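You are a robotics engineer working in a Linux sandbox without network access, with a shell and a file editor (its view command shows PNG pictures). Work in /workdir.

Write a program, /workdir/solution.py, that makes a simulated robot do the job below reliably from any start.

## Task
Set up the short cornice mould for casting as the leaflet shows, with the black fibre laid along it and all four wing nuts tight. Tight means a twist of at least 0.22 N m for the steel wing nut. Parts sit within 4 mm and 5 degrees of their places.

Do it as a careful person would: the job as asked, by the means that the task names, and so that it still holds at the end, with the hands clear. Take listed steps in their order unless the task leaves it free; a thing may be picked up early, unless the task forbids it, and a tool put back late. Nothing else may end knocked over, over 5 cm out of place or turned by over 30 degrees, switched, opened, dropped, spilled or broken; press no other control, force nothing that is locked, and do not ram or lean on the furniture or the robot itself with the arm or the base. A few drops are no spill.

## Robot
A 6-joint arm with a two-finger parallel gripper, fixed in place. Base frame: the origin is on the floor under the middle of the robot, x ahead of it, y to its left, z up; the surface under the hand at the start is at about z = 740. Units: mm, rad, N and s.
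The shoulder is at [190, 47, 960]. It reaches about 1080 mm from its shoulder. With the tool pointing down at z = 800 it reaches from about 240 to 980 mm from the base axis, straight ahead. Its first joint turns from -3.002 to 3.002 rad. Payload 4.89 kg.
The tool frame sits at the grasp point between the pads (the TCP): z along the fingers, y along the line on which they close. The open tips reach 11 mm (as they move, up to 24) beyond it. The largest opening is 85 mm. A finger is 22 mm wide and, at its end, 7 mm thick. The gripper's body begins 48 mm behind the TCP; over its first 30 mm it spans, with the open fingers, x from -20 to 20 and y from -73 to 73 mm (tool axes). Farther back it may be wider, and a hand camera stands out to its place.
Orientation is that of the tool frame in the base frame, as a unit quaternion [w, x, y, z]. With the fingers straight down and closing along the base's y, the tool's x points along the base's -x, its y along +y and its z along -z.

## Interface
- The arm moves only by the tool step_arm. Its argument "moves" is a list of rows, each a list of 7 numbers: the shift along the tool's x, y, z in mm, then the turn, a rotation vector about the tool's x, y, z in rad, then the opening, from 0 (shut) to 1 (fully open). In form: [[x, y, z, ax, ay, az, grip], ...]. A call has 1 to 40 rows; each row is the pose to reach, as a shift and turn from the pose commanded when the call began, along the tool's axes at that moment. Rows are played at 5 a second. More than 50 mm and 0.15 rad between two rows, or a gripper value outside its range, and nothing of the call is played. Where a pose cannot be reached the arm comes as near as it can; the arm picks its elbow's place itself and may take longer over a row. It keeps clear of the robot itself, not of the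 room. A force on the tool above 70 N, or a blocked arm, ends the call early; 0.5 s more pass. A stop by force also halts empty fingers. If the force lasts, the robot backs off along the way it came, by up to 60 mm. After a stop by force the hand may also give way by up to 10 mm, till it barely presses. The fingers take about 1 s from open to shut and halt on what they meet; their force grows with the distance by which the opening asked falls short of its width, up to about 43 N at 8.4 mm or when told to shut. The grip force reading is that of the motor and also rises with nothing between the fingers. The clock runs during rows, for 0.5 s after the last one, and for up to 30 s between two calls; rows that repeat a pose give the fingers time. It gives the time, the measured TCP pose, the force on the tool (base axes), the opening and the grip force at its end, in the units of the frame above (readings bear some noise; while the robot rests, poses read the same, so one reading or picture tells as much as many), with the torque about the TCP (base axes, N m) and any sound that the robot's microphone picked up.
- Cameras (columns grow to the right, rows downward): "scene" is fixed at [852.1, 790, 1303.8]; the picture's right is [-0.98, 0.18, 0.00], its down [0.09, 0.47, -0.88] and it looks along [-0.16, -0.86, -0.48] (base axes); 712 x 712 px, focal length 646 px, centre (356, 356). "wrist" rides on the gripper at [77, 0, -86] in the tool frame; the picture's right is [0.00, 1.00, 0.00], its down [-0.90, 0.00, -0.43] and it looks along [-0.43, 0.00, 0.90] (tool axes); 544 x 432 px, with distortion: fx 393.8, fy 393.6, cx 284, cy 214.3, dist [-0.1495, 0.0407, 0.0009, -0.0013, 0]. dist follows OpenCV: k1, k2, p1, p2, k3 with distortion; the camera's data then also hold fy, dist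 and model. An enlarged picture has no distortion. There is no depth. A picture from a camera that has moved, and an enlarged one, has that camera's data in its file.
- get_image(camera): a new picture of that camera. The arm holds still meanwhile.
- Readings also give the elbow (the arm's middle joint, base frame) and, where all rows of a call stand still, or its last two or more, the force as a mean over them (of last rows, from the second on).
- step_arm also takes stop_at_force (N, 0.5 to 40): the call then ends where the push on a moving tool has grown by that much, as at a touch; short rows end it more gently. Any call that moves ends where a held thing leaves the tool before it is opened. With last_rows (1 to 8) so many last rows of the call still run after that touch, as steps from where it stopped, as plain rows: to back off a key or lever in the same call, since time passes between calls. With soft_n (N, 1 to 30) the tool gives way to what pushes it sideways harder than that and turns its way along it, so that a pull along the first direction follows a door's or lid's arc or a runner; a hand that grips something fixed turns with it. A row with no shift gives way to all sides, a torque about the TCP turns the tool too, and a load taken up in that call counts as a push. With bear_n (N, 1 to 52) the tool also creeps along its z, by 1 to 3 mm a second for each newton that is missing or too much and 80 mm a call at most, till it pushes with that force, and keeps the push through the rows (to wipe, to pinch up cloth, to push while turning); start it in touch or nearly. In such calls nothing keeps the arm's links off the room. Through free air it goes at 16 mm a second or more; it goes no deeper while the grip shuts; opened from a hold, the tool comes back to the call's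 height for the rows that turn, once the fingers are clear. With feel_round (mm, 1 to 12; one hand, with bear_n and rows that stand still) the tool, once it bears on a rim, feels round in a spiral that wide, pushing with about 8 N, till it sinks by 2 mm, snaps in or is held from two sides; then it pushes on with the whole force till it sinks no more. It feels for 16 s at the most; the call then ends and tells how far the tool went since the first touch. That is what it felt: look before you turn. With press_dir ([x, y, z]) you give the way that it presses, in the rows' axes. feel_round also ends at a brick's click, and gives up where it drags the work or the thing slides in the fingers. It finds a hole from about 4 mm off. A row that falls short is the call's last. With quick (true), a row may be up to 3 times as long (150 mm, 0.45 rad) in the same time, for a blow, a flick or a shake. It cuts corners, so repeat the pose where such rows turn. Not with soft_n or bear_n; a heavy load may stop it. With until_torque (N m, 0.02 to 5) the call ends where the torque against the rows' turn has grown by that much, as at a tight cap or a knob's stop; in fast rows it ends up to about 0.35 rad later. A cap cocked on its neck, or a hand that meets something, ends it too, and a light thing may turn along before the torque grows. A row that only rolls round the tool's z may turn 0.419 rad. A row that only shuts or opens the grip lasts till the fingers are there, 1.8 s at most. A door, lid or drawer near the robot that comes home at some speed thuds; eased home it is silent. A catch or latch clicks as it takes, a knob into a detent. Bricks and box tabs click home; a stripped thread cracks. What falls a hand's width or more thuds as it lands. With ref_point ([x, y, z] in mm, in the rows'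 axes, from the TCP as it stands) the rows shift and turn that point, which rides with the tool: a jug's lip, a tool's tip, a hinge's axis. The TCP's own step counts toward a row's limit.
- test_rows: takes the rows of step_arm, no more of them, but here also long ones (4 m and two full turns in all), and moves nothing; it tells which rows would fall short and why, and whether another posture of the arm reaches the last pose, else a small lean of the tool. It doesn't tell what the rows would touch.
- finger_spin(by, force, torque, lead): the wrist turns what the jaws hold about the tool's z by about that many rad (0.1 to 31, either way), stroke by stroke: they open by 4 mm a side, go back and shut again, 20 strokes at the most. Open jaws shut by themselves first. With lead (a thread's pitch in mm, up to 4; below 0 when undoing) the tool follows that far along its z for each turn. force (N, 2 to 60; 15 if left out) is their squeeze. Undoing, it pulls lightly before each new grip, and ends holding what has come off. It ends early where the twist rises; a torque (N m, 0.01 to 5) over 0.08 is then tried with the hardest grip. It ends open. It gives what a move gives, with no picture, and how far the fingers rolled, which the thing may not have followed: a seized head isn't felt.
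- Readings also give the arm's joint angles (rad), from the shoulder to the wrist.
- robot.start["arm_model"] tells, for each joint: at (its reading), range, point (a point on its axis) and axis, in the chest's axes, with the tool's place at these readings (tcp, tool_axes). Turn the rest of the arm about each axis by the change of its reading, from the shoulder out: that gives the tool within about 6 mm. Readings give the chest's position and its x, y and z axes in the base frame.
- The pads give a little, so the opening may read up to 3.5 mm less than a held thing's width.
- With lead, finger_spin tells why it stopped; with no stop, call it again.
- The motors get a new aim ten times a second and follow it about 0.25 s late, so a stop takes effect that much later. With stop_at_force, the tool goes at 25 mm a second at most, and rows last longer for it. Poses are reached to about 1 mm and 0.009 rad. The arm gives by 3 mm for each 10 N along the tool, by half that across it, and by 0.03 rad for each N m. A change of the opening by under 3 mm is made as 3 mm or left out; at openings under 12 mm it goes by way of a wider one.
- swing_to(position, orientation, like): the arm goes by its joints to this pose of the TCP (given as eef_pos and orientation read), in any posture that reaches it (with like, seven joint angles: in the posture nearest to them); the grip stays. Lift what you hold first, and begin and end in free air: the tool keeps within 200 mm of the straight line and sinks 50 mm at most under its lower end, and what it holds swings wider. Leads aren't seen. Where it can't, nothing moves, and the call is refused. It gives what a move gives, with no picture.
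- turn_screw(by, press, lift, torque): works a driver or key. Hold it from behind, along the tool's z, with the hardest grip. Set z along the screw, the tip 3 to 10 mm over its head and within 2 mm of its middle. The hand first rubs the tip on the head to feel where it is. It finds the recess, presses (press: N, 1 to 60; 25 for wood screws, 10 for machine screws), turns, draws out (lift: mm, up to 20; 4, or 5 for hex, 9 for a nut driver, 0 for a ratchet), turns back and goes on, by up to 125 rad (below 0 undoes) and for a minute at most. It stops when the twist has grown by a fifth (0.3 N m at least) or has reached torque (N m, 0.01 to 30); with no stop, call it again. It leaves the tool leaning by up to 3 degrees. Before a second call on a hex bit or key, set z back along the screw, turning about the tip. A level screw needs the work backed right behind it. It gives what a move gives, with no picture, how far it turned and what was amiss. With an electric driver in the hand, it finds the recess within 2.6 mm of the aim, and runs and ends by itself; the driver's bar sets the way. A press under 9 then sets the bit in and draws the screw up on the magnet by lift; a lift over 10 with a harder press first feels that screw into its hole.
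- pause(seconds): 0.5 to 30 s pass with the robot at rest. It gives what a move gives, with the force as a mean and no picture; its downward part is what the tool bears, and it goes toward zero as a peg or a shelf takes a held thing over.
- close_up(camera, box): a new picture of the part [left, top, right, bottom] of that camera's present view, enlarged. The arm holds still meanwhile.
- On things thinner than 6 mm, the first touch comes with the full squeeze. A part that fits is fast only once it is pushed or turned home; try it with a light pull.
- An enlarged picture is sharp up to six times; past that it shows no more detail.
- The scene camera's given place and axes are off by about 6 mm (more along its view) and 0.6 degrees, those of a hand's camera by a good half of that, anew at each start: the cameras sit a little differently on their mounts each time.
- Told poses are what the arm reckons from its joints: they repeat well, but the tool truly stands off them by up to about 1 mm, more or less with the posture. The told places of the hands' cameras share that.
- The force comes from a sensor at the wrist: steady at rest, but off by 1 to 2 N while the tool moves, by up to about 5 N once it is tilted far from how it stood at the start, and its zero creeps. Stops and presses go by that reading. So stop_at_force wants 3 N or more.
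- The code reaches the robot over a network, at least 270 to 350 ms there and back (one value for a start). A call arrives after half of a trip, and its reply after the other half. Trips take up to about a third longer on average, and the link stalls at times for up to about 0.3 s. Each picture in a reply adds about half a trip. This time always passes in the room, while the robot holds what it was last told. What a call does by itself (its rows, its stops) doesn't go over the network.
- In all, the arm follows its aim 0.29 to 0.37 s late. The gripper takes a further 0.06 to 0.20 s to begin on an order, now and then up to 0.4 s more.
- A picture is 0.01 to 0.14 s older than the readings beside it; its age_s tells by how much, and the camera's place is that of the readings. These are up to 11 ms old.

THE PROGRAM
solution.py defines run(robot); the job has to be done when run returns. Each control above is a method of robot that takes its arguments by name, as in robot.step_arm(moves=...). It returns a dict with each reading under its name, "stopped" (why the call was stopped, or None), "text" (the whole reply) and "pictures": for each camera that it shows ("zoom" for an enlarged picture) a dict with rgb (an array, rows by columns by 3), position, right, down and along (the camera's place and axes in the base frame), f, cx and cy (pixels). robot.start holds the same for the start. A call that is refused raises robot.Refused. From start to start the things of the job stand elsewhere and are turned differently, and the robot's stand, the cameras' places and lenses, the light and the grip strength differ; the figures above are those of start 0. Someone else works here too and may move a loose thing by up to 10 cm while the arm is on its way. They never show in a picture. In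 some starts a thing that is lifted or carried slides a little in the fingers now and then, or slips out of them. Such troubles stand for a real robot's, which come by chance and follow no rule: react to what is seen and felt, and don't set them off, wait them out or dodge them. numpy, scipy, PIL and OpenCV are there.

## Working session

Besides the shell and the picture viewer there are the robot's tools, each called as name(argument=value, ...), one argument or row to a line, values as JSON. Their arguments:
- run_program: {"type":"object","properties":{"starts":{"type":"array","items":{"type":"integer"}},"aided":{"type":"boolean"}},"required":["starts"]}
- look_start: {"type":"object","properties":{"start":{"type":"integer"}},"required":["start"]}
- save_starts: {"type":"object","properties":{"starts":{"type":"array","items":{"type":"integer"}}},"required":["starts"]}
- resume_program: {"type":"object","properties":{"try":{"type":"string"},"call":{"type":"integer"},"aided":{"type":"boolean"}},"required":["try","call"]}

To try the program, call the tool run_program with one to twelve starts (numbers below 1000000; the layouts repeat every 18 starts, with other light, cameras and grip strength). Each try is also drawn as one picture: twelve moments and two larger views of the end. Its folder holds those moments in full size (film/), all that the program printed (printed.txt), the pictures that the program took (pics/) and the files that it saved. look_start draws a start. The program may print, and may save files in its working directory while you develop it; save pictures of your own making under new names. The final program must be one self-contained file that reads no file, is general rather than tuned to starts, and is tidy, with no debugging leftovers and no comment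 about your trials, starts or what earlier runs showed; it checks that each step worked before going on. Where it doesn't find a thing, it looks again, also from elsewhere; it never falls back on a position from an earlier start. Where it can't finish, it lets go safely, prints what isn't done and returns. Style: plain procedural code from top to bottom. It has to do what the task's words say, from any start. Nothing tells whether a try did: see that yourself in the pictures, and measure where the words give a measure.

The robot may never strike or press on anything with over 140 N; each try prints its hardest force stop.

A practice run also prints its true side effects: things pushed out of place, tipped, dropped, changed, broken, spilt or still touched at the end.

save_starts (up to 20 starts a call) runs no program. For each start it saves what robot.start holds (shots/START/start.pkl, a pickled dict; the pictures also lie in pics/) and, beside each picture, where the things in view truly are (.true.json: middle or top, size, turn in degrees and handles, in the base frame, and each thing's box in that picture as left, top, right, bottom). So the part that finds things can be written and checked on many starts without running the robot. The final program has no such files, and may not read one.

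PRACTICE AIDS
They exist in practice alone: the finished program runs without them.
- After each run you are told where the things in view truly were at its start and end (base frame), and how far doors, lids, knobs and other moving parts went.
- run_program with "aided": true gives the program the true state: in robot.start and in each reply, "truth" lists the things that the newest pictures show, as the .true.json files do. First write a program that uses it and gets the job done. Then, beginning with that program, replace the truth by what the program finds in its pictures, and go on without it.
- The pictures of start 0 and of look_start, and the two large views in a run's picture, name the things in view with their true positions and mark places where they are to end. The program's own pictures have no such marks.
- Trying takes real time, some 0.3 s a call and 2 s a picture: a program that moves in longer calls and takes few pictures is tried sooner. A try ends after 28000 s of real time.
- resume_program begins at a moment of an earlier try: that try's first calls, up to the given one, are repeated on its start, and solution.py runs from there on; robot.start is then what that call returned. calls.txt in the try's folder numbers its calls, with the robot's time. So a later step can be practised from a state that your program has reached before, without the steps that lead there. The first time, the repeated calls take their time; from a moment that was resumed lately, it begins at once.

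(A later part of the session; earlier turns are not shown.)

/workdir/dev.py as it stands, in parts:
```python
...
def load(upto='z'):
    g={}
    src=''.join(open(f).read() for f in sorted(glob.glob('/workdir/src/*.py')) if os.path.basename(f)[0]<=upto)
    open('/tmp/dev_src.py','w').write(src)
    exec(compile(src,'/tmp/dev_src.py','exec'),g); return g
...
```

```bash
cd /workdir && cat src/e_find.py
```

```text
# ---------------------------------------------------------------- finding things in pictures

COUNTS = {"rack": 1, "rule": 2, "lath": 2, "bridge": 2, "stop": 2, "wad": 3, "pin": 4, "nut": 4}


def ramp(value, low, high):
    return np.clip((value - low) / (high - low), 0, 1)


def tint(cell, view, kind):
    """How much each pixel has the colour of a kind of thing, from 0 to 1; the table is the yardstick."""
    logs = np.log(view["soft"] + 4) - cell.wood
    light = logs[..., 1]
    red, blue = logs[..., 0] - light, logs[..., 2] - light
    warmth = red + 0.9 * blue
    if kind == "rule":
        return ramp(red, -0.28, -0.42) * ramp(blue, 0.26, 0.18)
    if kind == "bridge":
        return ramp(red, -0.26, -0.34) * ramp(blue, 0.3, 0.4)
    if kind == "stop":
        return ramp(warmth, 0.08, 0.22)
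    if kind == "pin":
        return ramp(blue + 0.5 * red - 0.15 * np.clip(light, -1, 1), -0.34, -0.48) * ramp(red, -0.45, -0.35)
    if kind in ("lath", "rack"):
        return ramp(warmth - 0.2 * np.clip(light, 0, 1), -0.08, -0.17) * ramp(red, -0.3, -0.22) * ramp(blue, 0.24, 0.18)
    if kind == "wad":
        return ramp(np.hypot(red + 0.27, blue - 0.29), 0.22, 0.1) * ramp(light, -0.45, -0.75)
    if kind == "nut":
        return ramp(abs(blue - red - 0.56), 0.43, 0.23) * ramp(abs(red + 0.93 * blue), 0.19, 0.11)
    return ramp(logs[..., 2], 0.35, 0.6)


def covered(view, pose, boxes, grow=0.0):
    """The pixels on which some boxes lie."""
    mask = np.zeros(view["rgb"].shape[:2], np.uint8)
    shares = np.linspace(0, 1, 7)[:, None, None, None]
    for points in corners(boxes + np.array([[-grow], [grow]])):
        pixels, depth = project(view, carry(pose, points[:, None] * shares + points[None] * (1 - shares)))
        if (depth > 20).any():
            cv2.fillConvexPoly(mask, cv2.convexHull(np.round(pixels[depth > 20]).astype(np.int32)), 1)
    return mask > 0


def layer_of(view, evidence, known):
    """A view with its evidence, and with the pixels that are free of the fingers and of known things."""
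    taken = np.zeros(view["rgb"].shape[:2], bool)
    for pose, boxes, grow in view["blockers"] + known:
        taken |= covered(view, pose, boxes, grow)
    return view, np.dstack([evidence, ~taken]).astype(np.float32)


def layers(cell, views, kind, known):
    """The layers of a kind's tint. Grey areas that are too wide for a wing nut are left out."""
    stack = []
    for view in views:
        evidence = tint(cell, view, kind)
        if kind == "nut":
            size = int(26 * view["f"] * -view["eye"][2, 2] / (view["eye"][2, 3] - cell.table)) | 1
            wide = cv2.morphologyEx(cv2.blur(evidence, (3, 3)), cv2.MORPH_OPEN, np.ones((size, size)))
            evidence = np.maximum(0, evidence - cv2.dilate(wide, np.ones((5, 5))))
        stack.append(layer_of(view, evidence, known))
    return stack


def novelty(view, before, level):
    """How much each pixel differs from an earlier picture that was taken from nearly the same place."""
    pixels = np.indices(view["rgb"].shape[:2])[::-1].transpose(1, 2, 0)
    earlier = sample(before["soft"], project(before, on_level(view, pixels, level))[0])
    change = np.log((view["soft"] + 10) / (earlier + 10))
    return ramp(abs(change - np.median(change, (0, 1))).max(2), 0.06, 0.2)


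def support(stack, points):
    """The mean tint at points, over the views that see them; few views count for less."""
    total, weights = 0, 0.35
    for view, layer in stack:
        pixels, depth = project(view, points)
        values = sample(layer, np.clip(pixels, -9, 999))
        weight = values[..., 1] * in_picture(view, pixels) * (depth > 30)
        total, weights = total + weight * values[..., 0], weights + weight
    return total / weights


def chart(place, half, pitch):
    """A level grid of points round a pose."""
    x, y = (np.arange(-h, h + 0.1, pitch) for h in half)
    points = np.stack(np.broadcast_arrays(x[None], y[:, None], 0.0), -1)
    return SimpleNamespace(place=place, pitch=pitch, points=carry(place, points))


def footprint(grid, stack, levels, doubt=0.05):
    """For each grid point, how well the column over it has the tint at all these heights."""
    total, weights = 0, doubt
    for view, layer in stack:
        back, plans = inverse(view["eye"]), []
        lens = np.array([[view["f"], 0, view["centre"][0]], [0, view["f"], view["centre"][1]], [0, 0, 1]])
        for level in levels:
            columns = np.c_[back[:3, :3] @ grid.place[:3, :2] * grid.pitch, carry(back, grid.points[0, 0] + level * EZ)]
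            plans.append(cv2.warpPerspective(layer, lens @ columns, grid.points.shape[1::-1],
                                             flags=cv2.INTER_LINEAR | cv2.WARP_INVERSE_MAP))
        plan = np.min(plans, 0)
        total, weights = total + plan[..., 0] * plan[..., 1], weights + plan[..., 1]
    return (total / weights).astype(np.float32)


def patches(grid, evidence, polygon, band, angles):
    """Score, for each grid point, the best turn of a polygon with evidence inside and none round it."""
    best, turns = np.full(evidence.shape, -9, np.float32), np.zeros(evidence.shape, np.float32)
    polygon = np.array(polygon, float)
    reach = int((np.linalg.norm(polygon, axis=1).max() + band) / grid.pitch) + 2
    for angle in angles:
        drawn = np.zeros((2 * reach + 1,) * 2, np.uint8)
        spots = polygon @ turn(EZ * angle)[:2, :2].T / grid.pitch + reach
        cv2.fillPoly(drawn, [np.round(spots * 16).astype(np.int32)], 1, shift=4)
        inside = ramp(cv2.distanceTransform(drawn, cv2.DIST_L2, 3), 0.3, 1.9)
        outside = cv2.distanceTransform(1 - drawn, cv2.DIST_L2, 3) * grid.pitch
        round_it = (outside > 0) & (outside <= band)
        kernel = inside / inside.sum() - 0.7 * round_it / round_it.sum()
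        score = cv2.filter2D(evidence, -1, kernel.astype(np.float32), borderType=cv2.BORDER_CONSTANT)
        turns[score > best] = angle
        best = np.maximum(best, score)
    return best, turns


def peaks(grid, scores, turns, count, spacing):
    """The poses and scores of the highest peaks."""
    scores, found = scores.copy(), []
    for _ in range(count):
        spot = np.unravel_index(scores.argmax(), scores.shape)
        found.append((frame(grid.points[spot], grid.place[:3, :3]) @ spin(EZ, turns[spot]), scores[spot]))
        scores[np.linalg.norm(grid.points - grid.points[spot], axis=-1) < spacing] = -9
    return found


def bed_guesses(view):
    """Poses at which the picture shows something like the bed with its pale core, the best first."""
    grid = chart(shift(450, 0, TABLE + PLATE + 22), (700, 1000), 5)
    pixels, depth = project(view, grid.points)
    radius = np.linalg.norm(grid.points[..., :2], axis=-1)
    seen = in_picture(view, pixels) & (depth > 100)
    blue = sample(view["soft"], pixels)[..., 2]
    pale = np.where(seen, blue / np.percentile(np.r_[blue[seen], 1], 99), 1.1).astype(np.float32) ** 2
    disc = cv2.getStructuringElement(cv2.MORPH_ELLIPSE, (41, 41))
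    evidence = np.clip(pale - cv2.morphologyEx(cv2.blur(pale, (3, 3)), cv2.MORPH_OPEN, disc), 0, 1) * seen
    scores, turns = patches(grid, evidence.astype(np.float32), rectangle(150, 55), 30, np.arange(36) * np.pi / 36)
    scores[(radius < 350) | (radius > 1050)] = -9
    guesses = []
    for pose, score in peaks(grid, scores, turns, 5, 70):
        pose = moved(pose, -22 * EZ) @ spin(EZ, np.pi * (pose[:3, 1] @ (pose[:3, 3] * (1, 1, 0)) < 0))
        pose, share, _ = max((fit(SHAPES["bed"], pose, [view], (20, 20, 5, 0, 0, 0.1), reaches)
                              for reaches in ((25, 12, 6), (12, 6, 6))), key=lambda option: option[1])
        guesses.append((score, share, pose))
    return sorted(guesses, key=lambda guess: -guess[1] - guess[0])[:3]


def wood_colour(bed, views):
    """The table's colour (as logarithms): the commonest one round the bed."""
    points = chart(bed @ shift(0, 0, -PLATE), (500, 240), 20).points.reshape(-1, 3)
    points = points[abs(carry(inverse(bed), points)[:, 0]) > 230]
    colours = []
    for view in views:
        pixels, depth = project(view, points)
        colours.append(sample(view["soft"], np.clip(pixels, -9, 999))[in_picture(view, pixels) & (depth > 100)])
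    logs = np.log(np.vstack(colours) + 4)
    middle = np.median(logs, 0)
    for reach in (0.3, 0.2):
        middle = np.median(logs[np.linalg.norm(logs - middle, axis=1) < reach], 0)
    return middle.astype(np.float32)


def blockers(cell, *but):
    return [(thing.pose, SHAPES[thing.kind]["boxes"], 1.0) for thing in cell.things
            if not any(thing is other for other in but)]


def find_leaflet(cell, views):
    """The leaflet's pose, from its pale margin against what lies round it, and how well it fits."""
    def margin(inset):
        return [point(x, 0, 6) + inset * SLOPE for x in np.linspace(-190, 190, 8)] + [
            point(side * (210 - inset), 0, 6) + up * SLOPE for side in SIDES for up in np.linspace(20, 280, 6)]

    stack = layers(cell, views, "leaflet", [])
    offsets = chart(cell.bed.pose @ shift(0, 220, -PLATE), (300, 100), 8).points.reshape(-1, 1, 3)
    options = []
    for yaw in np.linspace(-0.4, 0.4, 21):
        axes = (cell.bed.pose @ spin(EZ, yaw))[:3, :3]
        score = (support(stack, offsets + margin(6) @ axes.T) - support(stack, offsets + margin(-10) @ axes.T)).mean(1)
        options.append((score.max(), frame(offsets[score.argmax(), 0], axes)))
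    pose = max(options, key=lambda option: option[0])[1]
    return fit(SHAPES["leaflet"], pose, views, (10, 10, 0, 0, 0, 0.05), (12, 6, 3))[:2]


def resting(kind, way):
    """A thing that is turned in some way, on the table round the origin, and its size as it lies."""
    points = carry(way, corners(SHAPES[kind]["boxes"]).reshape(-1, 3))
    low, high = points.min(0), points.max(0)
    return frame(-(low + high) * (0.5, 0.5, 0) - low * EZ) @ way, high - low


def plan_view(kind):
    """A thing as it is laid out: its pose, its outline from above, and heights at which it fills that outline."""
    rest, size = resting(kind, spin(EX, np.pi / 2 * (kind == "nut")))
    if kind == "wad":
        return rest, TEARDROP, (6, 11)
    if kind == "nut":
        return rest, carry(rest, [(x, 0, z) for x, z in mirrored([(7.5, 0)] + WING)])[:, :2], (7.5,)
    height = {"rule": RULE_TOP, "stop": NOTCH_Z}.get(kind, size[2])
    return rest, rectangle(*size[:2] / 2), (height * (0.65 if kind == "bridge" else 0.3), height * 0.9)


NUDGES = {"rule": [shift(x, 0, 0) for x in (0, -14, 14)],
          "stop": [shift(x, 0, 0) @ spin(EZ, yaw) for x, yaw in ((0, 0), (-6, 0), (6, 0), (0, -0.08), (0, 0.08))],
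          "bridge": [shift(x, 0, 0) for x in (0, -8, 8)]}


def find_lying(cell, kind, views, grid, known):
    """The pose of the best match for a kind of thing on the table, and how sure that is."""
    rest, polygon, levels = plan_view(kind)
    count = int(np.clip(np.abs(polygon).max() / 2.2, 18, 80))
    angles = np.arange(count * (2 if kind in ("wad", "nut") else 1)) * np.pi / count
    scores, turns = patches(grid, footprint(grid, layers(cell, views, kind, known), levels), polygon, 5, angles)
    options = []
    for spot, score in peaks(grid, scores, turns, 3 if kind == "nut" else 1, 25):
        for nudge in NUDGES.get(kind, [np.eye(4)]):
            pose, share = settle(cell, kind, spot @ nudge @ rest, views, (6, 3, 2))
            options.append((score, share, pose))
    return max(options, key=lambda option: option[0] + option[1])


def settle(cell, kind, pose, views, reaches, *but):
    """Fit a thing that keeps its height and its slant."""
    give = (4, 4, 0.4, 0.002, 0.002, 0.15)
    pose, share, _ = fit(SHAPES[kind], pose, views, give, reaches, blockers(cell, *but), axes=np.eye(3))
    return grooved(cell, pose, views, *but) if kind == "rule" else pose, share


def grooved(cell, pose, views, *but):
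    """A side rule's pose, turned round if its grooves show on the other side."""
    turned = pose @ spin(EZ, np.pi)
    shares = [fit(SHAPES["grooves"], side, views, (0.7, 0.4, 0, 0, 0, 0), (1.5, 1), blockers(cell, *but))[1]
              for side in (pose, turned)]
    print('    grooves', np.round(shares, 2).tolist())  #dbg
    return turned if shares[1] > shares[0] + 0.05 else pose


def find_pin(cell, views, grid, known):
    """The pose of the best match for a pin, which may stand, lean or lie, and how sure that is."""
    stack, heads = layers(cell, views, "pin", known), []
    disc = [(6.5 * np.cos(a), 6.5 * np.sin(a)) for a in np.arange(12) * np.pi / 6]
    for level in (7.5, 15.5, 23.5, 31.5, 39.5, 47.5):
        scores, turns = patches(grid, footprint(grid, stack, (level - 4, level + 4)), disc, 4, [0])
        spot, score = peaks(grid, scores, turns, 1, 0)[0]
        heads.append((score + 0.1 * (level == 39.5), spot[:3, 3] + level * EZ))
    score, head = max(heads, key=lambda option: option[0])
    leaning = [frame(head) @ spin(EZ, yaw) @ spin(EX, lean) @ shift(0, 0, -39.5)
               for lean in np.radians([25, 40, 55, 70, 85]) for yaw in np.arange(24) * np.pi / 12]
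    shanks = np.array([carry(pose, np.outer(np.arange(2, 32, 4), EZ)) for pose in leaning])
    merits = support(stack, shanks).mean(1) - abs(shanks[:, 0, 2] - cell.table - 3) / 60
    options = []
    for pose, give, favour in ((shift(*head[:2], cell.table), (3, 3, 0.3, 0, 0, 0), 0.2),
                               (frame(head - 39.5 * EZ), (3, 3, 4, 0.02, 0.02, 0), 0.1),
                               (leaning[merits.argmax()], (3, 3, 3, 0.15, 0.15, 0), 0.0)):
        pose, share, _ = fit(SHAPES["pin"], pose, views, give, (4, 2, 1.5), blockers(cell))
        options.append((share + favour, share, pose))
    return (score, *max(options, key=lambda option: option[0])[1:])


def masks(cell, kinds, *but):
    return [(thing.pose, SHAPES[thing.kind]["boxes"], 1.5) for thing in cell.things
            if thing.kind in kinds and not any(thing is other for other in but)]


def lookalikes(kind):
    return kind, "leaflet", *{"nut": ("bed", "wad"), "lath": ("rack",)}.get(kind, ())


def find(cell, kind, views, grid):
    """Find one more thing of a kind, beside those that are known."""
    known = masks(cell, SHAPES if kind == "nut" else lookalikes(kind))
    return find_pin(cell, views, grid, known) if kind == "pin" else find_lying(cell, kind, views, grid, known)


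# ---------------------------------------------------------------- things that lie anyhow

RANDOM = np.random.default_rng(1)
SYMMETRY = {"rack": 2, "rule": 1, "stop": 2, "wad": 1, "lath": 2, "bridge": 2, "pin": 12, "nut": 2}


@functools.lru_cache(maxsize=None)
def skin(kind):
    """Points just under a thing's surface, along its edges."""
    form = SHAPES[kind]
    points = [0.92 * spot + 0.08 * form["body"].mean(0) for spot in form["body"]]
    for a, b, one, other in form["edges"]:
        count = int(np.linalg.norm(b - a) / 25) + 1
        points += [a + (k + 0.5) / count * (b - a) - 0.8 * (one + other) for k in range(count)]
    for a, b, ra, rb in form["cones"] if kind != "rule" else ():
        points += [a + share * (b - a) + (ra + share * (rb - ra) - 0.8) * (turn(EZ * k) @ EX)
                   for share in (0.08, 0.5, 0.92) for k in np.arange(8) * np.pi / 4]
    return np.array(points)


def relief(cell, thing):
    """A map of the heights on which a thing could have come to lie: the table, and all that stands on it."""
    heights = np.full((400, 600), -300, np.float32)
    tops = [(carry(cell.bed.pose, corners(TABLE_TOP[None]))[0], cell.table)] + [
        (points, points[:, 2].max()) for pose, boxes, _ in blockers(cell, thing) for points in carry(pose, corners(boxes))]
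    for points, top in sorted(tops, key=lambda pair: pair[1]):
        cv2.fillConvexPoly(heights, cv2.convexHull(map_spots(cell, points).astype(np.int32)), float(top))
    return cv2.dilate(heights, np.ones((5, 5) if thing.kind in ("nut", "pin") else (11, 11)))


TABLE_TOP = box(650, (-270, 450), 0)


def map_spots(cell, points):
    return carry(inverse(cell.bed.pose), points)[..., :2] / 2.5 + (300, 160)


def coverage(cell, stack, points, poses):
    """For each pose: the mean tint on a thing's points, less a penalty where it lies under the table or floats."""
    spots = points @ poses[:, :3, :3].swapaxes(1, 2) + poses[:, None, :3, 3]
    floating = (spots[..., 2] - sample(cell.relief, map_spots(cell, spots))).min(1) - 3
    sunk = cell.table - spots[..., 2].min(1)
    return support(stack, spots).mean(1) - np.clip(np.maximum(floating, sunk) / 30, 0, 1)


def creases(view):
    """For each of eight directions: how far each pixel is from a colour step across it."""
    smooth = cv2.GaussianBlur(view["soft"], (0, 0), 1.5)
    right, down = 2 * cv2.Sobel(smooth, -1, 1, 0), 2 * cv2.Sobel(smooth, -1, 0, 1)
    plain = cv2.Canny(right.astype(np.int16), down.astype(np.int16), 12, 24, L2gradient=True) == 0
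    across = np.arctan2(np.sum(2 * right * down, -1), np.sum(right ** 2 - down ** 2, -1)) / 2
    return np.array([cv2.distanceTransform(np.uint8(plain | (abs(wrap(across - k * np.pi / 8, np.pi)) > 0.3)), cv2.DIST_L2, 3)
                     for k in range(8)])


@functools.lru_cache(maxsize=None)
def wire(kind):
    """Points on a small thing's edges, each with the edge's direction and the normals of its two faces."""
    parts = []
    for a, b, one, other in SHAPES[kind]["edges"]:
        count = round(np.linalg.norm(b - a) / 7)
        parts += [(a + (k + 0.5) / count * (b - a), unit(b - a), one, other) for k in range(count)]
    for centre, axis, radius, hollow in SHAPES[kind]["rings"]:
        parts += [(centre + radius * spoke, np.cross(axis, spoke), axis, axis if hollow else spoke)
                  for spoke in turn(np.outer(np.arange(10) * np.pi / 5, EZ)) @ EX]
    return np.array(parts)


def agreement(fields, parts, poses):
    """For each pose: how well a thing's edges lie on the creases of some pictures."""
    spots, ways, one, other = np.einsum("nij,mkj->knmi", poses[:, :3, :3], parts)
    spots, shares = spots + poses[:, None, :3, 3], []
    for view, field in fields:
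        pixels, depth = project(view, spots)
        along, sight = project(view, spots + ways)[0] - pixels, view["eye"][:3, 3] - spots
        seen = np.maximum(np.sum(one * sight, -1), np.sum(other * sight, -1)) > 0
        x, y = np.clip(pixels.round(), 0, np.array(field.shape[:0:-1]) - 1).astype(int).transpose(2, 0, 1)
        way = np.round(np.arctan2(along[..., 0], -along[..., 1]) * 8 / np.pi).astype(int) % 8
        shares.append(np.sum(seen / (1 + (field[way, y, x] * depth / view["f"] / 1.2) ** 2), 1) / seen.sum(1))
    return np.mean(shares, 0)


def climb(merit, points, poses, strides):
    """Let each pose of a thing with these points climb, by random steps, to where a measure of merit is highest."""
    centre = frame(points.mean(0))
    spread = points.var(0)
    levers = np.sqrt(spread.sum() - spread)
    for stride in strides:
        steps = np.tile(np.eye(4), (40, 1, 1))
        change = RANDOM.normal(size=(39, 6)) * stride * (RANDOM.random((39, 6)) < 0.5)
        steps[1:, :3, :3], steps[1:, :3, 3] = turn(np.clip(change[:, 3:] / levers, -0.7, 0.7)), change[:, :3]
        trials = poses[:, None] @ (centre @ steps @ inverse(centre))
        scores = merit(trials.reshape(-1, 4, 4)).reshape(len(poses), -1)
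        poses = trials[np.arange(len(poses)), scores.argmax(1)]
    order = np.argsort(-scores.max(1))
    return poses[order], scores.max(1)[order]


def suspects(cell, thing, stack, grid):
    """Rough poses, with their scores, at which a thing may lie; the likeliest first."""
    points, levels = skin(thing.kind), np.arange(5, 110, 8)
    size = np.sort(np.ptp(points, axis=0))
    ceiling = sample(cell.relief, map_spots(cell, grid.points)) - cell.table + size[1]
    volume = np.array([cv2.blur(footprint(grid, stack, (level,), 0.5), (3, 3)) * (level < ceiling) for level in levels])
    weights = np.clip(volume, 0.01, 1).astype(float).ravel() ** 5
    level, row, column = np.unravel_index(RANDOM.choice(len(weights), 9000, p=weights / weights.sum()), volume.shape)
    poses = np.tile(np.eye(4), (len(level), 1, 1))
    poses[:, :3, :3] = Rotation.from_quat(RANDOM.normal(size=(len(level), 4))).as_matrix()
    poses[:, :3, 3] = grid.points[row, column] + np.outer(levels[level], EZ) - poses[:, :3, :3] @ points.mean(0)
    merit = functools.partial(coverage, cell, stack, points[::2])
    poses = poses[np.argsort(-merit(poses))]
    poses = np.array([thing.pose, *poses[spaced(poses, points.mean(0), size[2], 8)[:48]]])
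    poses, scores = climb(merit, points, poses, np.geomspace(size[2] / 10 + 3, 0.8, 36))
    return [(poses[k], scores[k]) for k in spaced(poses, points.mean(0), size[2], 1)[:4]]


def spaced(poses, centre, distance, most):
    """The numbers of those poses that have fewer than so many earlier ones within a distance."""
    spots, kept = poses[:1000, :3, :3] @ centre + poses[:1000, :3, 3], []
    for number, spot in enumerate(spots):
        if np.sum(np.linalg.norm(spots[kept] - spot, axis=1) < distance) < most:
            kept.append(number)
    return kept


def recognise(cell, thing, guess, stack, views):
    """Try a thing all ways round at a rough pose; returns the pose that the pictures bear out best, and how well.

    A wing nut has the colour of the bed, so its edges count more than its tint.
    """
    kind, points = thing.kind, skin(thing.kind)
    centre, fields = frame(points.mean(0)), [(view, creases(view)) for view in views if kind == "nut"]

    def merit(poses):
        return 0.5 * coverage(cell, stack, points, poses) + (agreement(fields, wire(kind), poses) if fields else 0)

    if kind == "wad":
        spot = carry(guess, points.mean(0))
        ground = max(cell.table, sample(cell.relief, map_spots(cell, spot[None]))[0])
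        poses = np.array([frame(np.r_[spot[:2], z + centre[2, 3]]) @ spin(EZ, yaw) @ inverse(centre)
                          for z in {cell.table, ground} for yaw in np.arange(10) * np.pi / 5])
        poses = climb(merit, points, poses, np.geomspace(2.5, 0.6, 10))[0]
    else:
        ways = [spin(EZ, yaw) @ spin(EX, roll) for yaw in (0, np.pi) for roll in np.arange(12) * np.pi / 6]
        if kind in ("nut", "pin"):
            ways += [frame(axes=axes) for axes in Rotation.from_quat(RANDOM.normal(size=(60, 4))).as_matrix()]
        poses = np.array([guess @ centre @ way @ inverse(centre) for way in ways])
        poses = climb(merit, points, poses, np.geomspace(6, 0.6, 24))[0]
    options, tried = [], []
    for pose in (upright(kind, pose) for pose in poses):
        if len(tried) < 12 and all(misfit(kind, pose, other)[1] > 0.17 for other in tried):
            tried.append(pose)
            pose, share, _ = fit(SHAPES[kind], pose, views, (4, 4, 4, 0.2, 0.2, 0.2),
                                 (7, 5, 3, 2, 1)[{"wad": 0, "nut": 2}.get(kind, 1):], blockers(cell, thing))
            options.append((share + merit(pose[None])[0], share, pose))
    print('    recognise', thing.kind, [(round(float(o[0]), 2), round(float(o[1]), 2)) for o in options])  #dbg
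    _, share, pose = max(options, key=lambda option: option[0])
    if kind == "nut":
        share = agreement(fields, wire(kind), pose[None])[0]
    return grooved(cell, pose, views, thing) if kind == "rule" else pose, share


def upright(kind, pose):
    """A lath is the same upside down: of its two poses, the one with the top up."""
    return pose @ shift(0, 0, 20) @ spin(EX, np.pi) if kind == "lath" and pose[2, 2] < 0 else pose


def nearest_variant(kind, pose, other):
    """Of the poses in which a thing fills the same place, the one that is most like another."""
    error = inverse(pose) @ other
    yaw = np.arctan2(error[1, 0] - error[0, 1], error[0, 0] + error[1, 1])
    return pose @ spin(EZ, yaw if kind == "pin" else yaw - wrap(yaw, 2 * np.pi / SYMMETRY[kind]))


def misfit(kind, pose, other):
    return apart(nearest_variant(kind, pose, other), other)
```

```bash
cd /workdir && cat src/c_fit.py; cat t35.py t13.py; ls runs | tail -40
```

```text
# ---------------------------------------------------------------- fitting shapes to pictures

def project(view, points):
    """Pixels and depths of points given in the base frame."""
    local = carry(inverse(view["eye"]), points)
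    depth = np.maximum(local[..., 2:], 1.0)
    return local[..., :2] / depth * view["f"] + view["centre"], local[..., 2]


def rays(view, pixels):
    flat = (np.asarray(pixels, float) - view["centre"]) / view["f"]
    return np.concatenate([flat, np.ones_like(flat[..., :1])], -1) @ view["eye"][:3, :3].T


def on_level(view, pixels, z):
    way, eye = rays(view, pixels), view["eye"][:3, 3]
    return eye + way * (z - eye[2]) / np.minimum(way[..., 2:], -1e-3)


def in_picture(view, pixels, margin=0):
    size = np.array(view["rgb"].shape[1::-1]) - 1
    return np.all((pixels >= margin) & (pixels <= size - margin), axis=-1)


def sample(image, pixels):
    grid = pixels.reshape(len(pixels), -1, 2).astype(np.float32)
    values = cv2.remap(image, grid, None, cv2.INTER_LINEAR, borderMode=cv2.BORDER_REPLICATE)
    return values.reshape(pixels.shape[:-1] + image.shape[2:])


def hidden(eye, points, boxes, grow=0.0):
    """Which points have one of the boxes between them and the eye."""
    if not len(boxes):
        return np.zeros(len(points), bool)
    way = (points - eye)[:, None, None, :]
    way = np.where(abs(way) < 1e-9, 1e-9, way)
    t = (boxes + np.array([[-grow], [grow]]) - eye) / way
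    enter, leave = t.min(2).max(2), t.max(2).min(2)
    return ((enter < leave) & (enter < 1) & (leave > 0)).any(1)


def outline(form, eye, spacing):
    """Points and directions along the edges of a shape that an eye sees."""
    points, ways = [np.zeros((0, 3))], [np.zeros((0, 3))]

    def line(a, b, gap):
        count = max(2, int(np.linalg.norm(b - a) / gap))
        points.append(a + np.outer((np.arange(count) + 0.5) / count, b - a))
        ways.append(np.tile(unit(b - a), (count, 1)))

    for a, b, one, other in form["edges"]:
        if max(one @ (eye - a), other @ (eye - a)) > 0:
            line(a, b, spacing * np.clip(np.linalg.norm(b - a) / 40, 0.4, 1.5))
    for centre, axis, radius, hollow in form["rings"]:
        angles = np.arange(24) * np.pi / 12
        first = unit(np.cross(axis, (0.6, 0.8, 0.0)))
        spokes = np.outer(np.cos(angles), first) + np.outer(np.sin(angles), np.cross(axis, first))
        sight = unit(eye - centre)
        seen = np.full(24, axis @ sight > 0.15) | ((spokes @ sight > 0.15) & (not hollow))
        points.append(centre + radius * spokes[seen])
        ways.append(np.cross(axis, spokes[seen]))
    for a, b, ra, rb in form["cones"]:
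        side = np.cross(unit(b - a), unit(eye - a))
        if np.linalg.norm(side) > 0.15:
            for sign in SIDES:
                line(a + sign * ra * unit(side), b + sign * rb * unit(side), spacing * 0.6)
    if len(form["body"]):
        sights = unit(form["body"] - eye)
        across = np.linalg.svd(sights)[2]
        flat = sights @ across[1:].T / (sights @ across[:1].T)
        rim = form["body"][cv2.convexHull(flat.astype(np.float32), returnPoints=False)[:, 0]]
        for a, b in zip(rim, np.roll(rim, -1, 0)):
            line(a, b, spacing)
        return np.vstack(points), np.vstack(ways)
    points, ways = np.vstack(points), np.vstack(ways)
    seen = ~hidden(eye, points + 2 * unit(eye - points), form["boxes"], -0.3)
    return points[seen], ways[seen]


def find_edges(form, pose, view, reach, blockers):
    """For points on a shape's outline: the strongest colour steps within reach (mm) across it."""
    eye = view["eye"][:3, 3]
    local = carry(inverse(pose), eye)
    points, ways = outline(form, local, np.clip(10 * np.linalg.norm(local) / view["f"], 1.5, 6))
    world = carry(pose, points)
    pixels, depth = project(view, world)
    along = project(view, carry(pose, points + 0.1 * ways))[0] - pixels
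    scale = view["f"] / np.maximum(depth, 1)
    keep = (depth > 30) & in_picture(view, pixels, 5) & (np.linalg.norm(along, axis=1) > 0.015 * scale)
    for place, boxes, grow in blockers + view["blockers"]:
        back = inverse(place)
        keep[keep] = ~hidden(carry(back, eye), carry(back, world[keep]), boxes, grow)
    if keep.sum() < 3:
        return None
    points, pixels, scale, along = points[keep], pixels[keep], scale[keep], unit(along[keep])
    across = along[:, ::-1] * (1, -1)
    pitch = np.maximum(reach * scale / 14, 0.5)
    steps = pitch[:, None] * np.arange(-17, 18)
    spots = pixels[:, None] + steps[..., None] * across[:, None]
    colours = sum(sample(view["soft"], spots + k * along[:, None]) for k in (-3, -1.5, 0, 1.5, 3)) / 5
    slope = np.linalg.norm(colours[:, 2:] - colours[:, :-2], axis=2) / np.minimum(2 * pitch[:, None], 3)
    left, middle, right = slope[:, :-2], slope[:, 1:-1], slope[:, 2:]
    peaks = np.where((middle > left) & (middle >= right), middle, 0)
    offsets = steps[:, 2:-2] + pitch[:, None] * 0.5 * (left - right) / np.minimum(left - 2 * middle + right, -1e-6)
    order = np.argsort(-peaks, axis=1)[:, :4]
    peaks, offsets = np.take_along_axis(peaks, order, 1), np.take_along_axis(offsets, order, 1)
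    strength = peaks ** 2 / (peaks ** 2 + EDGE_STEP ** 2) * np.sqrt(peaks / (peaks[:, :1] + 1e-6))
    return {"view": view, "points": points, "across": across, "scale": scale, "strength": strength,
            "found": np.sum(pixels * across, 1)[:, None] + offsets}


EDGE_STEP = 3.0


def edge_terms(edge, pose, mount):
    """Misses (mm) of the found steps, and their slopes by the pose and by the camera's mount."""
    view = edge["view"]
    relative = inverse(view["eye"] @ mount) @ pose
    local = carry(relative, edge["points"])
    flat = local[:, :2] / local[:, 2:]
    place = np.sum((flat * view["f"] + view["centre"]) * edge["across"], 1)
    slope = np.c_[edge["across"], -np.sum(flat * edge["across"], 1)]
    own = slope @ relative[:3, :3]
    rows = np.c_[own, np.cross(edge["points"], own), -slope, -np.cross(local, slope)]
    return (edge["found"] - place[:, None]) / edge["scale"][:, None], rows


def fit(form, pose, views, give, reaches=(4, 2, 1), blockers=(), mount_give=None, axes=None):
    """Fit a shape's edges to pictures.

    give is how far the pose may be off: three shifts and three turns, along its own axes or along those given.
    Returns the pose, the share of the outline that was found, and a correction of the
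    camera's mount (where mount_give allows one).
    """
    give = np.maximum(np.r_[give, np.zeros(6) if mount_give is None else mount_give], 1e-5)
    basis = np.eye(12)
    if axes is not None:
        basis[:3, :3] = basis[3:6, 3:6] = axes.T @ pose[:3, :3]
    stiffness = basis.T @ np.diag(give ** -2) @ basis
    total, mount, share = np.zeros(12), np.eye(4), 0.0
    for reach in reaches:
        edges = [find_edges(form, pose, dict(view, eye=view["eye"] @ mount), reach, list(blockers))
                 for view in views]
        edges = [dict(edge, view=view) for edge, view in zip(edges, views) if edge]
        if not edges:
            return pose, 0.0, mount
        strength = np.vstack([edge["strength"] for edge in edges])
        pixel = 1 / np.concatenate([edge["scale"] for edge in edges])[:, None]
        for spread in reach * np.array([0.6, 0.5, 0.4, 0.3, 0.25, 0.2, 0.2]):
            misses, rows = (np.vstack(part) for part in zip(*[edge_terms(e, pose, mount) for e in edges]))
            weight = strength * np.exp(-0.5 * misses ** 2 / (spread ** 2 + (0.6 * pixel) ** 2))
            weight = weight / (weight.sum(1, keepdims=True) + 0.3) / (0.5 ** 2 + pixel ** 2)
            normal = rows.T @ (rows * weight.sum(1, keepdims=True)) + stiffness
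            step = np.linalg.solve(normal, rows.T @ np.sum(weight * misses, 1) - stiffness @ total)
            total += step
            pose = pose @ frame(step[:3], turn(step[3:6]))
            mount = mount @ frame(step[6:9], turn(step[9:]))
        share = np.mean(((abs(misses) < 0.35 + pixel) & (strength > 0.25)).any(1))
    return pose, share, mount

from t13 import *
import re,time,io,contextlib
from multiprocessing import Pool
cases=[]
for f in sorted(glob.glob('runs/03[1235]_*/log.txt')):
    L=open(f).read().split('\n'); call=0
    for i,l in enumerate(L):
        m=re.match(r'== (\S+) call (\d+)',l)
        if m: call=int(m[2])
        if 'recognise nut' in l and call:
            pics=[int(x) for x in re.findall(r'\[pic (\d+)',l)]
            sus=[x for x in L[max(0,i-3):i] if 'suspect' in x]
            if len(pics)==3 and sus:
                cases.append((f.split('/')[1],call,pics,[float(x) for x in re.search(r'suspect \[([^\]]*)\]',sus[-1])[1].split()],L[i+1].strip()))
def one(c):
    run,call,pics,spot,old=c
    cell,places,n=pickle.load(open(glob.glob(f'runs/{run}/state_{call:04d}_*')[0],'rb'))
    thing=new_thing(cell,'nut',cell.bed.pose@shift(*spot))
    s=np.array([float(x) for x in re.search(r'\[([^\]]*)\]',old)[1].split()])
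    cell.things=[t for t in cell.things if t is thing or t.kind!='nut' or np.linalg.norm(t.pose[:3,3]-thing.pose[:3,3])>40]
    cell.relief=relief(cell,thing)
    views=[getview(run,p,cell) for p in pics]
    close=layers(cell,views,'nut',masks(cell,lookalikes('nut'),thing))
    t=time.time()
    with contextlib.redirect_stdout(io.StringIO()): pose,share=recognise(cell,thing,frame(carry(cell.bed.pose,s+(2,2,-3))),close,views)
    P=inverse(cell.bed.pose)@pose
    a=agreement([(v,creases(v)) for v in views],wire('nut'),pose[None])[0]; cv=coverage(cell,close,skin('nut'),pose[None])[0]
    rng=np.random.default_rng(0); J=np.array([frame(rng.normal(size=3)*1.5)@pose@spin(unit(rng.normal(size=3)),0.5) for _ in range(60)])
    base=agreement([(v,creases(v)) for v in views],wire('nut'),J).mean()
    sb=np.mean([fit(SHAPES['nut'],j,views,(0,)*6,(1,),blockers(cell,thing))[1] for j in J[:8]])
    return f'{run[4:]} {pics[0]} | sh {share:.2f} sb {sb:.2f} ag {a:.2f} base {base:.2f} cov {cv:.2f} {P[:3,3].round(0)}'
print(len(cases))
with Pool(2) as p:
    for r in p.map(one,[c for c in cases if 'seen' in c[4] and float(c[4].split()[1])>0.45][-44:]): print(re.sub(' +',' ',r))
from dev import *
from v1 import picfile
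g=load('k'); globals().update({k:v for k,v in g.items() if not k.startswith('__')})
np.set_printoptions(suppress=True, precision=2, linewidth=250)
def state(run,tag):
    return pickle.load(open(sorted(glob.glob(f'runs/{run}/state_*{tag}*.pkl'))[-1],'rb'))
def getview(run,call,cell):
    f=picfile(run,call); j=json.load(open(f.replace('.png','.json'))); j['rgb']=cv2.imread(f)[:,:,::-1]
    v=as_view(j,camera_frame(j)@cell.correction); v['tool']=camera_frame(j)@inverse(cell.mount); return v
if __name__=='__main__':
    ims=[]
    for run,calls,tag in (('028_start2',(155,),'left_fibre'),('026_start2',(556,558,580,582),'left_fibre')):
        cell,places,n=state(run,tag)
        for c in calls:
            v=getview(run,c,cell)
            for sx in (-1,1):
              for sy in (-1,1):
                gr=chart(cell.bed.pose@shift(sx*158,sy*68,42),(14,14),0.1); u,d=project(v,gr.points)
                if not in_picture(v,u).all(): continue
                im=np.clip(sample(v['rgb'],u)*1.7,0,255).astype(np.uint8)
                for y in (60,65,67,):
                    r=int(140+(sy*y-sy*68)*10); im[r,::6]=(0,255,255)
                for x in (151,165):
                    r=int(140+(sx*x-sx*158)*10); im[::6,r]=(0,255,255)
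                ims.append(im)
    sheet(ims,'/tmp/v.png',4)
033_start75
033_start76
033_start77
033_start79
033_start81
033_start85
033_start86
033_start87
033_start88
034_start0
034_start18
034_start36
034_start72
035_start100
035_start103
035_start108
035_start113
035_start115
035_start117
035_start90
035_start91
035_start95
035_start97
035_start98
035_start99
036_start20
036_start21
036_start22
036_start23
036_start24
036_start25
036_start26
036_start28
036_start29
036_start30
036_start32
036_start33
037_start32
038_start32
039_start32
```

```bash
cd /workdir && cat x22.py; cat runs/039_start32/printed.txt | cut -c1-200 | head -50
```

```text
def run(robot):
    import re
    np.set_printoptions(suppress=True, precision=2, linewidth=250)
    cell=connect(robot)
    def goto(j):
        path=joint_path(cell,cell.joints.copy(),np.array(j))
        play(cell,[p for p,_ in path]+[path[-1][0]]*2)
    def test(js):
        steps=[inverse(cell.aim)@forward(cell,np.array(j))[0] for j in js]
        t=robot.test_rows(moves=[np.r_[s[:3,3],turn_of(s),1].tolist() for s in steps])['text']
        m=re.search(r'\(row (\d+): ([^;)]*)',t)
        return (round(float(js[int(m[1])-1][0]),2),m[2][-14:]) if m else 'ok'
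    for sign in (-1,1):
        goto([sign*1.0,0.2,1.5,1.7,1.57,0])
        for j2 in (-0.5,-0.2,0.1,0.4,0.7,1.0):
            print(sign,j2,[test([[sign*a,j2,j3,j2+j3+p,1.57,0] for a in np.arange(1.0,2.95,0.06)]) for j3,p in ((2.2-j2,0),(1.6-j2*0.8,0),(2.2-j2,0.7),(2.2-j2,-0.7))])
    goto([0,0.2,1.5,1.7,1.57,0])
    for j4 in (-1.1,-0.6,0,0.6,1.1):
        print('wrist',j4,[test([[0,0.2,1.5,1.7+j4,j5,j6] for j6 in list(np.arange(0,3.01,0.3))+list(np.arange(2.7,-3.01,-0.3))]) for j5 in (0.35,0.7,1.57,2.4,2.8)])
-1 -0.5 [(-2.44, "e robot's body"), (-1.96, "e robot's body"), (-2.62, "e robot's body"), (-1.0, "e robot's body")]
-1 -0.2 [(-1.9, "e robot's body"), (-1.9, "e robot's body"), (-1.9, "e robot's body"), (-1.9, "e robot's body")]
-1 0.1 [(-2.02, "e robot's body"), (-2.02, "e robot's body"), (-2.02, "e robot's body"), (-2.02, "e robot's body")]
-1 0.4 [(-1.96, "e robot's body"), (-1.96, "e robot's body"), (-1.96, "e robot's body"), (-1.96, "e robot's body")]
-1 0.7 [(-2.08, "e robot's body"), (-2.08, "e robot's body"), (-2.08, "e robot's body"), (-2.08, "e robot's body")]
-1 1.0 [(-2.62, "e robot's body"), (-2.62, "e robot's body"), (-2.62, "e robot's body"), (-2.62, "e robot's body")]
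1 -0.5 [(1.0, "e robot's body"), (1.0, "e robot's body"), (1.0, "e robot's body"), (1.0, "e robot's body")]
1 -0.2 [(1.48, "e robot's body"), (1.48, "e robot's body"), (1.48, "e robot's body"), (1.48, "e robot's body")]
1 0.1 [(2.2, "e robot's body"), (2.2, "e robot's body"), (2.2, "e robot's body"), (2.2, "e robot's body")]
1 0.4 [(2.2, "e robot's body"), (2.2, "e robot's body"), (2.2, "e robot's body"), (2.2, "e robot's body")]
1 0.7 [(2.2, "e robot's body"), (2.2, "e robot's body"), (2.2, "e robot's body"), (2.2, "e robot's body")]
1 1.0 [(2.2, "e robot's body"), (2.2, "e robot's body"), (2.2, "e robot's body"), (2.2, "e robot's body")]
wrist -1.1 [(0.0, 't the shoulder'), (0.0, 't the shoulder'), 'ok', (0.0, 't the shoulder'), (0.0, "e robot's body")]
wrist -0.6 [(0.0, 't the shoulder'), (0.0, 't the shoulder'), 'ok', (0.0, 't the shoulder'), (0.0, "e robot's body")]
wrist 0 ['ok', 'ok', 'ok', 'ok', (0.0, "e robot's body")]
wrist 0.6 [(0.0, 't the shoulder'), (0.0, 't the shoulder'), 'ok', (0.0, 't the shoulder'), (0.0, "e robot's body")]
wrist 1.1 [(0.0, 't the shoulder'), (0.0, 't the shoulder'), 'ok', (0.0, 't the shoulder'), (0.0, "e robot's body")]
```

```bash
cd /workdir && python3 - <<'E'
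import pickle,glob,numpy as np
np.set_printoptions(suppress=True,precision=2,linewidth=200)
for f in sorted(glob.glob('shots/*/start.pkl'),key=lambda s:int(s.split('/')[1]))[:18]:
    s=pickle.load(open(f,'rb')); print(f.split('/')[1],np.round(s['joint angles'],2),np.round(s['eef_pos']),np.round(s['chest position']))
print(s['arm_model']['range'])
E
```

```text
0 [-1.23  0.2   0.    1.5   1.7   1.57 -1.23] [ 380. -493. 1086.] [  0.  -0. 960.]
1 [ 1.1  -0.09  0.    1.78  1.68  1.57  1.1 ] [ 143.  462. 1097.] [  0.   0. 960.]
2 [ 0.08 -0.33  0.    2.01  1.68  1.57  0.08] [ 400.  162. 1077.] [  0.  -0. 960.]
3 [0.39 0.12 0.   1.75 1.87 1.57 0.39] [ 495.  325. 1024.] [  0.   0. 960.]
4 [0.12 0.03 0.   1.85 1.88 1.57 0.12] [ 527.  192. 1023.] [ -0.  -0. 960.]
5 [0.07 0.   0.   1.73 1.73 1.57 0.07] [ 538.  169. 1080.] [  0.   0. 960.]
6 [-0.81  0.21  0.    1.43  1.64  1.57 -0.81] [ 556. -330. 1107.] [ -0.   0. 960.]
7 [-0.45  0.13  0.    1.63  1.76  1.57 -0.45] [ 605. -114. 1064.] [ -0.   0. 960.]
8 [-0.19  0.02  0.    1.85  1.87  1.57 -0.19] [ 559.   42. 1028.] [  0.  -0. 960.]
9 [0.2  0.09 0.   1.7  1.8  1.57 0.2 ] [ 544.  232. 1054.] [ -0.  -0. 960.]
10 [ 0.   -0.03  0.    1.79  1.76  1.57  0.  ] [ 533.  136. 1068.] [  0.   0. 960.]
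11 [ 1.11 -0.16  0.    1.84  1.68  1.57  1.11] [ 128.  438. 1095.] [ -0.  -0. 960.]
12 [-1.25  0.09  0.    1.84  1.93  1.57 -1.26] [ 344. -440. 1005.] [  0.  -0. 960.]
13 [-0.07  0.07  0.    1.82  1.88  1.57 -0.07] [ 569.   98. 1021.] [  0.  -0. 960.]
14 [-1.61  0.2   0.    1.54  1.74  1.57 -1.61] [ 171. -576. 1066.] [  0.  -0. 960.]
15 [ 0.37 -0.03  0.    1.82  1.78  1.57  0.37] [ 450.  294. 1060.] [ -0.  -0. 960.]
16 [-0.26  0.04  0.    1.66  1.7   1.57 -0.26] [ 583.   -1. 1092.] [  0.  -0. 960.]
17 [-0.83  0.18  0.    1.57  1.74  1.57 -0.83] [ 536. -323. 1070.] [  0.  -0. 960.]
[[-2.96706, 2.96706], [-1.65806, 1.95477], [0.0, 0.0], [0.03491, 2.86234], [-1.15192, 4.76475], [-2.96706, 2.96706], [-3.05433, 3.05433]]
```

```bash
cd /workdir && grep -h -i -E "reach" runs/037_start32/printed.txt runs/038_start32/printed.txt | cut -c1-420 | head -5; grep -h "drift" runs/03[356]_*/log.txt | awk '{for(i=1;i<=NF;i++) if($i=="drift" && ($(i+1)>6||$(i+2)>60)) print $(i+1),$(i+2)}' | head -30 | tr '\n' ';'; cat t10.py | head -40
```

```text
test [-1.95, 0, 2.08, 2.01, 0.99, 1.7] ['stopped', 'text', 'every row is in reach', 'pictures'] every row is in reach
test [-2.3, -0.1, 2.3, 2.1, 0.5, 1.3] ['stopped', 'text', 'would fall short', 'pictures'] would fall short: row 8, 9, 10, 11 (row 8: the arm would meet the robot's body; short by 14.0 mm and 0.087 rad; no clear posture reaches the last pose from here)
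test [-1.44, -0.1, 2.3, 2.1, 0.5, 1.3] ['stopped', 'text', 'every row is in reach', 'pictures'] every row is in reach
test [-2.3, 0.2, 1.72, 1.92, 1.57, 2.24] ['stopped', 'text', 'would fall short', 'pictures'] would fall short: row 8, 9, 10, 11 (row 8: the arm would meet the robot's body; short by 40.0 mm and 0.07 rad; no clear posture reaches the last pose from here)
test [-2.3, 0.0, 2.4, 2.2, 1.57, 2.24] ['stopped', 'text', 'would fall short', 'pictures'] would fall short: row 8, 9, 10, 11, 12 (row 8: the arm would meet the robot's body; short by 6.0 mm and 0.017 rad; no clear posture reaches the last pose from here)
6.9 15;0.8 332;31.3 10;8.1 24;88.5 3;6.3 8;31.3 6;6.8 16;6.8 4;93.4 2;124.9 1174;215.6 408;307.2 559;79.9 103;73.9 870;56.7 595;57.1 602;55.8 601;319.2 2157;19.6 400;255.2 1432;from dev import *
g=load(); globals().update(g)
np.set_printoptions(suppress=True,precision=1,linewidth=200)
def mkcell(L):
    D=pickle.load(open(f'data/{L}.pkl','rb'))
    st=dict(D['start'],pictures={'wrist':D['lens']})
    cell=connect(SimpleNamespace(start=st))
    cell.things=[SimpleNamespace(kind=k,pose=p,fixed=False,misses=[],placed=False,odd=False,examined=False) for k,p in pickle.load(open(f'data/things{L}.pkl','rb'))]
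    cell.bed=cell.things[0]; cell.table=cell.bed.pose[2,3]-18
    return cell
if __name__=='__main__':
  for L in [int(a) for a in sys.argv[1:]] or range(18):
    cell=mkcell(L); t0=time.time(); out=[]
    for pl in mould():
        goals=stands(cell) if pl.kind=='nut' else variants(pl.kind,seat(cell,pl))
        C=[t for t in cell.things if t.kind==pl.kind and not t.fixed]
        P=[p for p in (plan_pick(cell,t,goals) for t in C) if p]; tag=''
        if not P: P=[p for p in (plan_pick(cell,t,next(parking(cell,t)),True) for t in C) if p]; tag='FETCH '
        if P:
            p=min(P,key=lambda p:p.cost); t=p.thing
            tool=closing_pose(cell,t,p.grasp); tilt=np.degrees(np.arccos(min(1,-tool[2,2])))
            if tag:
                t1=time.time(); S=next(parking(cell,t)); b=best_goal(cell,t.kind,p.grasp.pose,p.grasp.width,S,surroundings(cell,t,floor=-3)); tag+=f'{len(S)} {b and (inverse(cell.bed.pose)@b[1])[:2,3]} '
            if tag or tilt>25 or p.opening-p.grasp.width<9 or p.cost>4.5 or p.grasp.lean: out.append(f"{tag}{pl.kind}:c{p.cost:.1f} t{tilt:.0f} l{np.degrees(p.grasp.lean):.0f} w{p.grasp.width:.0f}+{p.opening-p.grasp.width:.0f} x{p.grasp.pose[0,3]:.0f}")
        else:
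            t=C[0]; out.append(f"**{pl.kind} NONE at {(inverse(cell.bed.pose)@t.pose)[:2,3]} r={np.linalg.norm(t.pose[:2,3]-[60,0]):.0f}**")
        t.fixed=True; t.pose=seat(cell,pl); pl.thing=t
    print(L,f'{time.time()-t0:.0f}s',' | '.join(out),flush=True)
```

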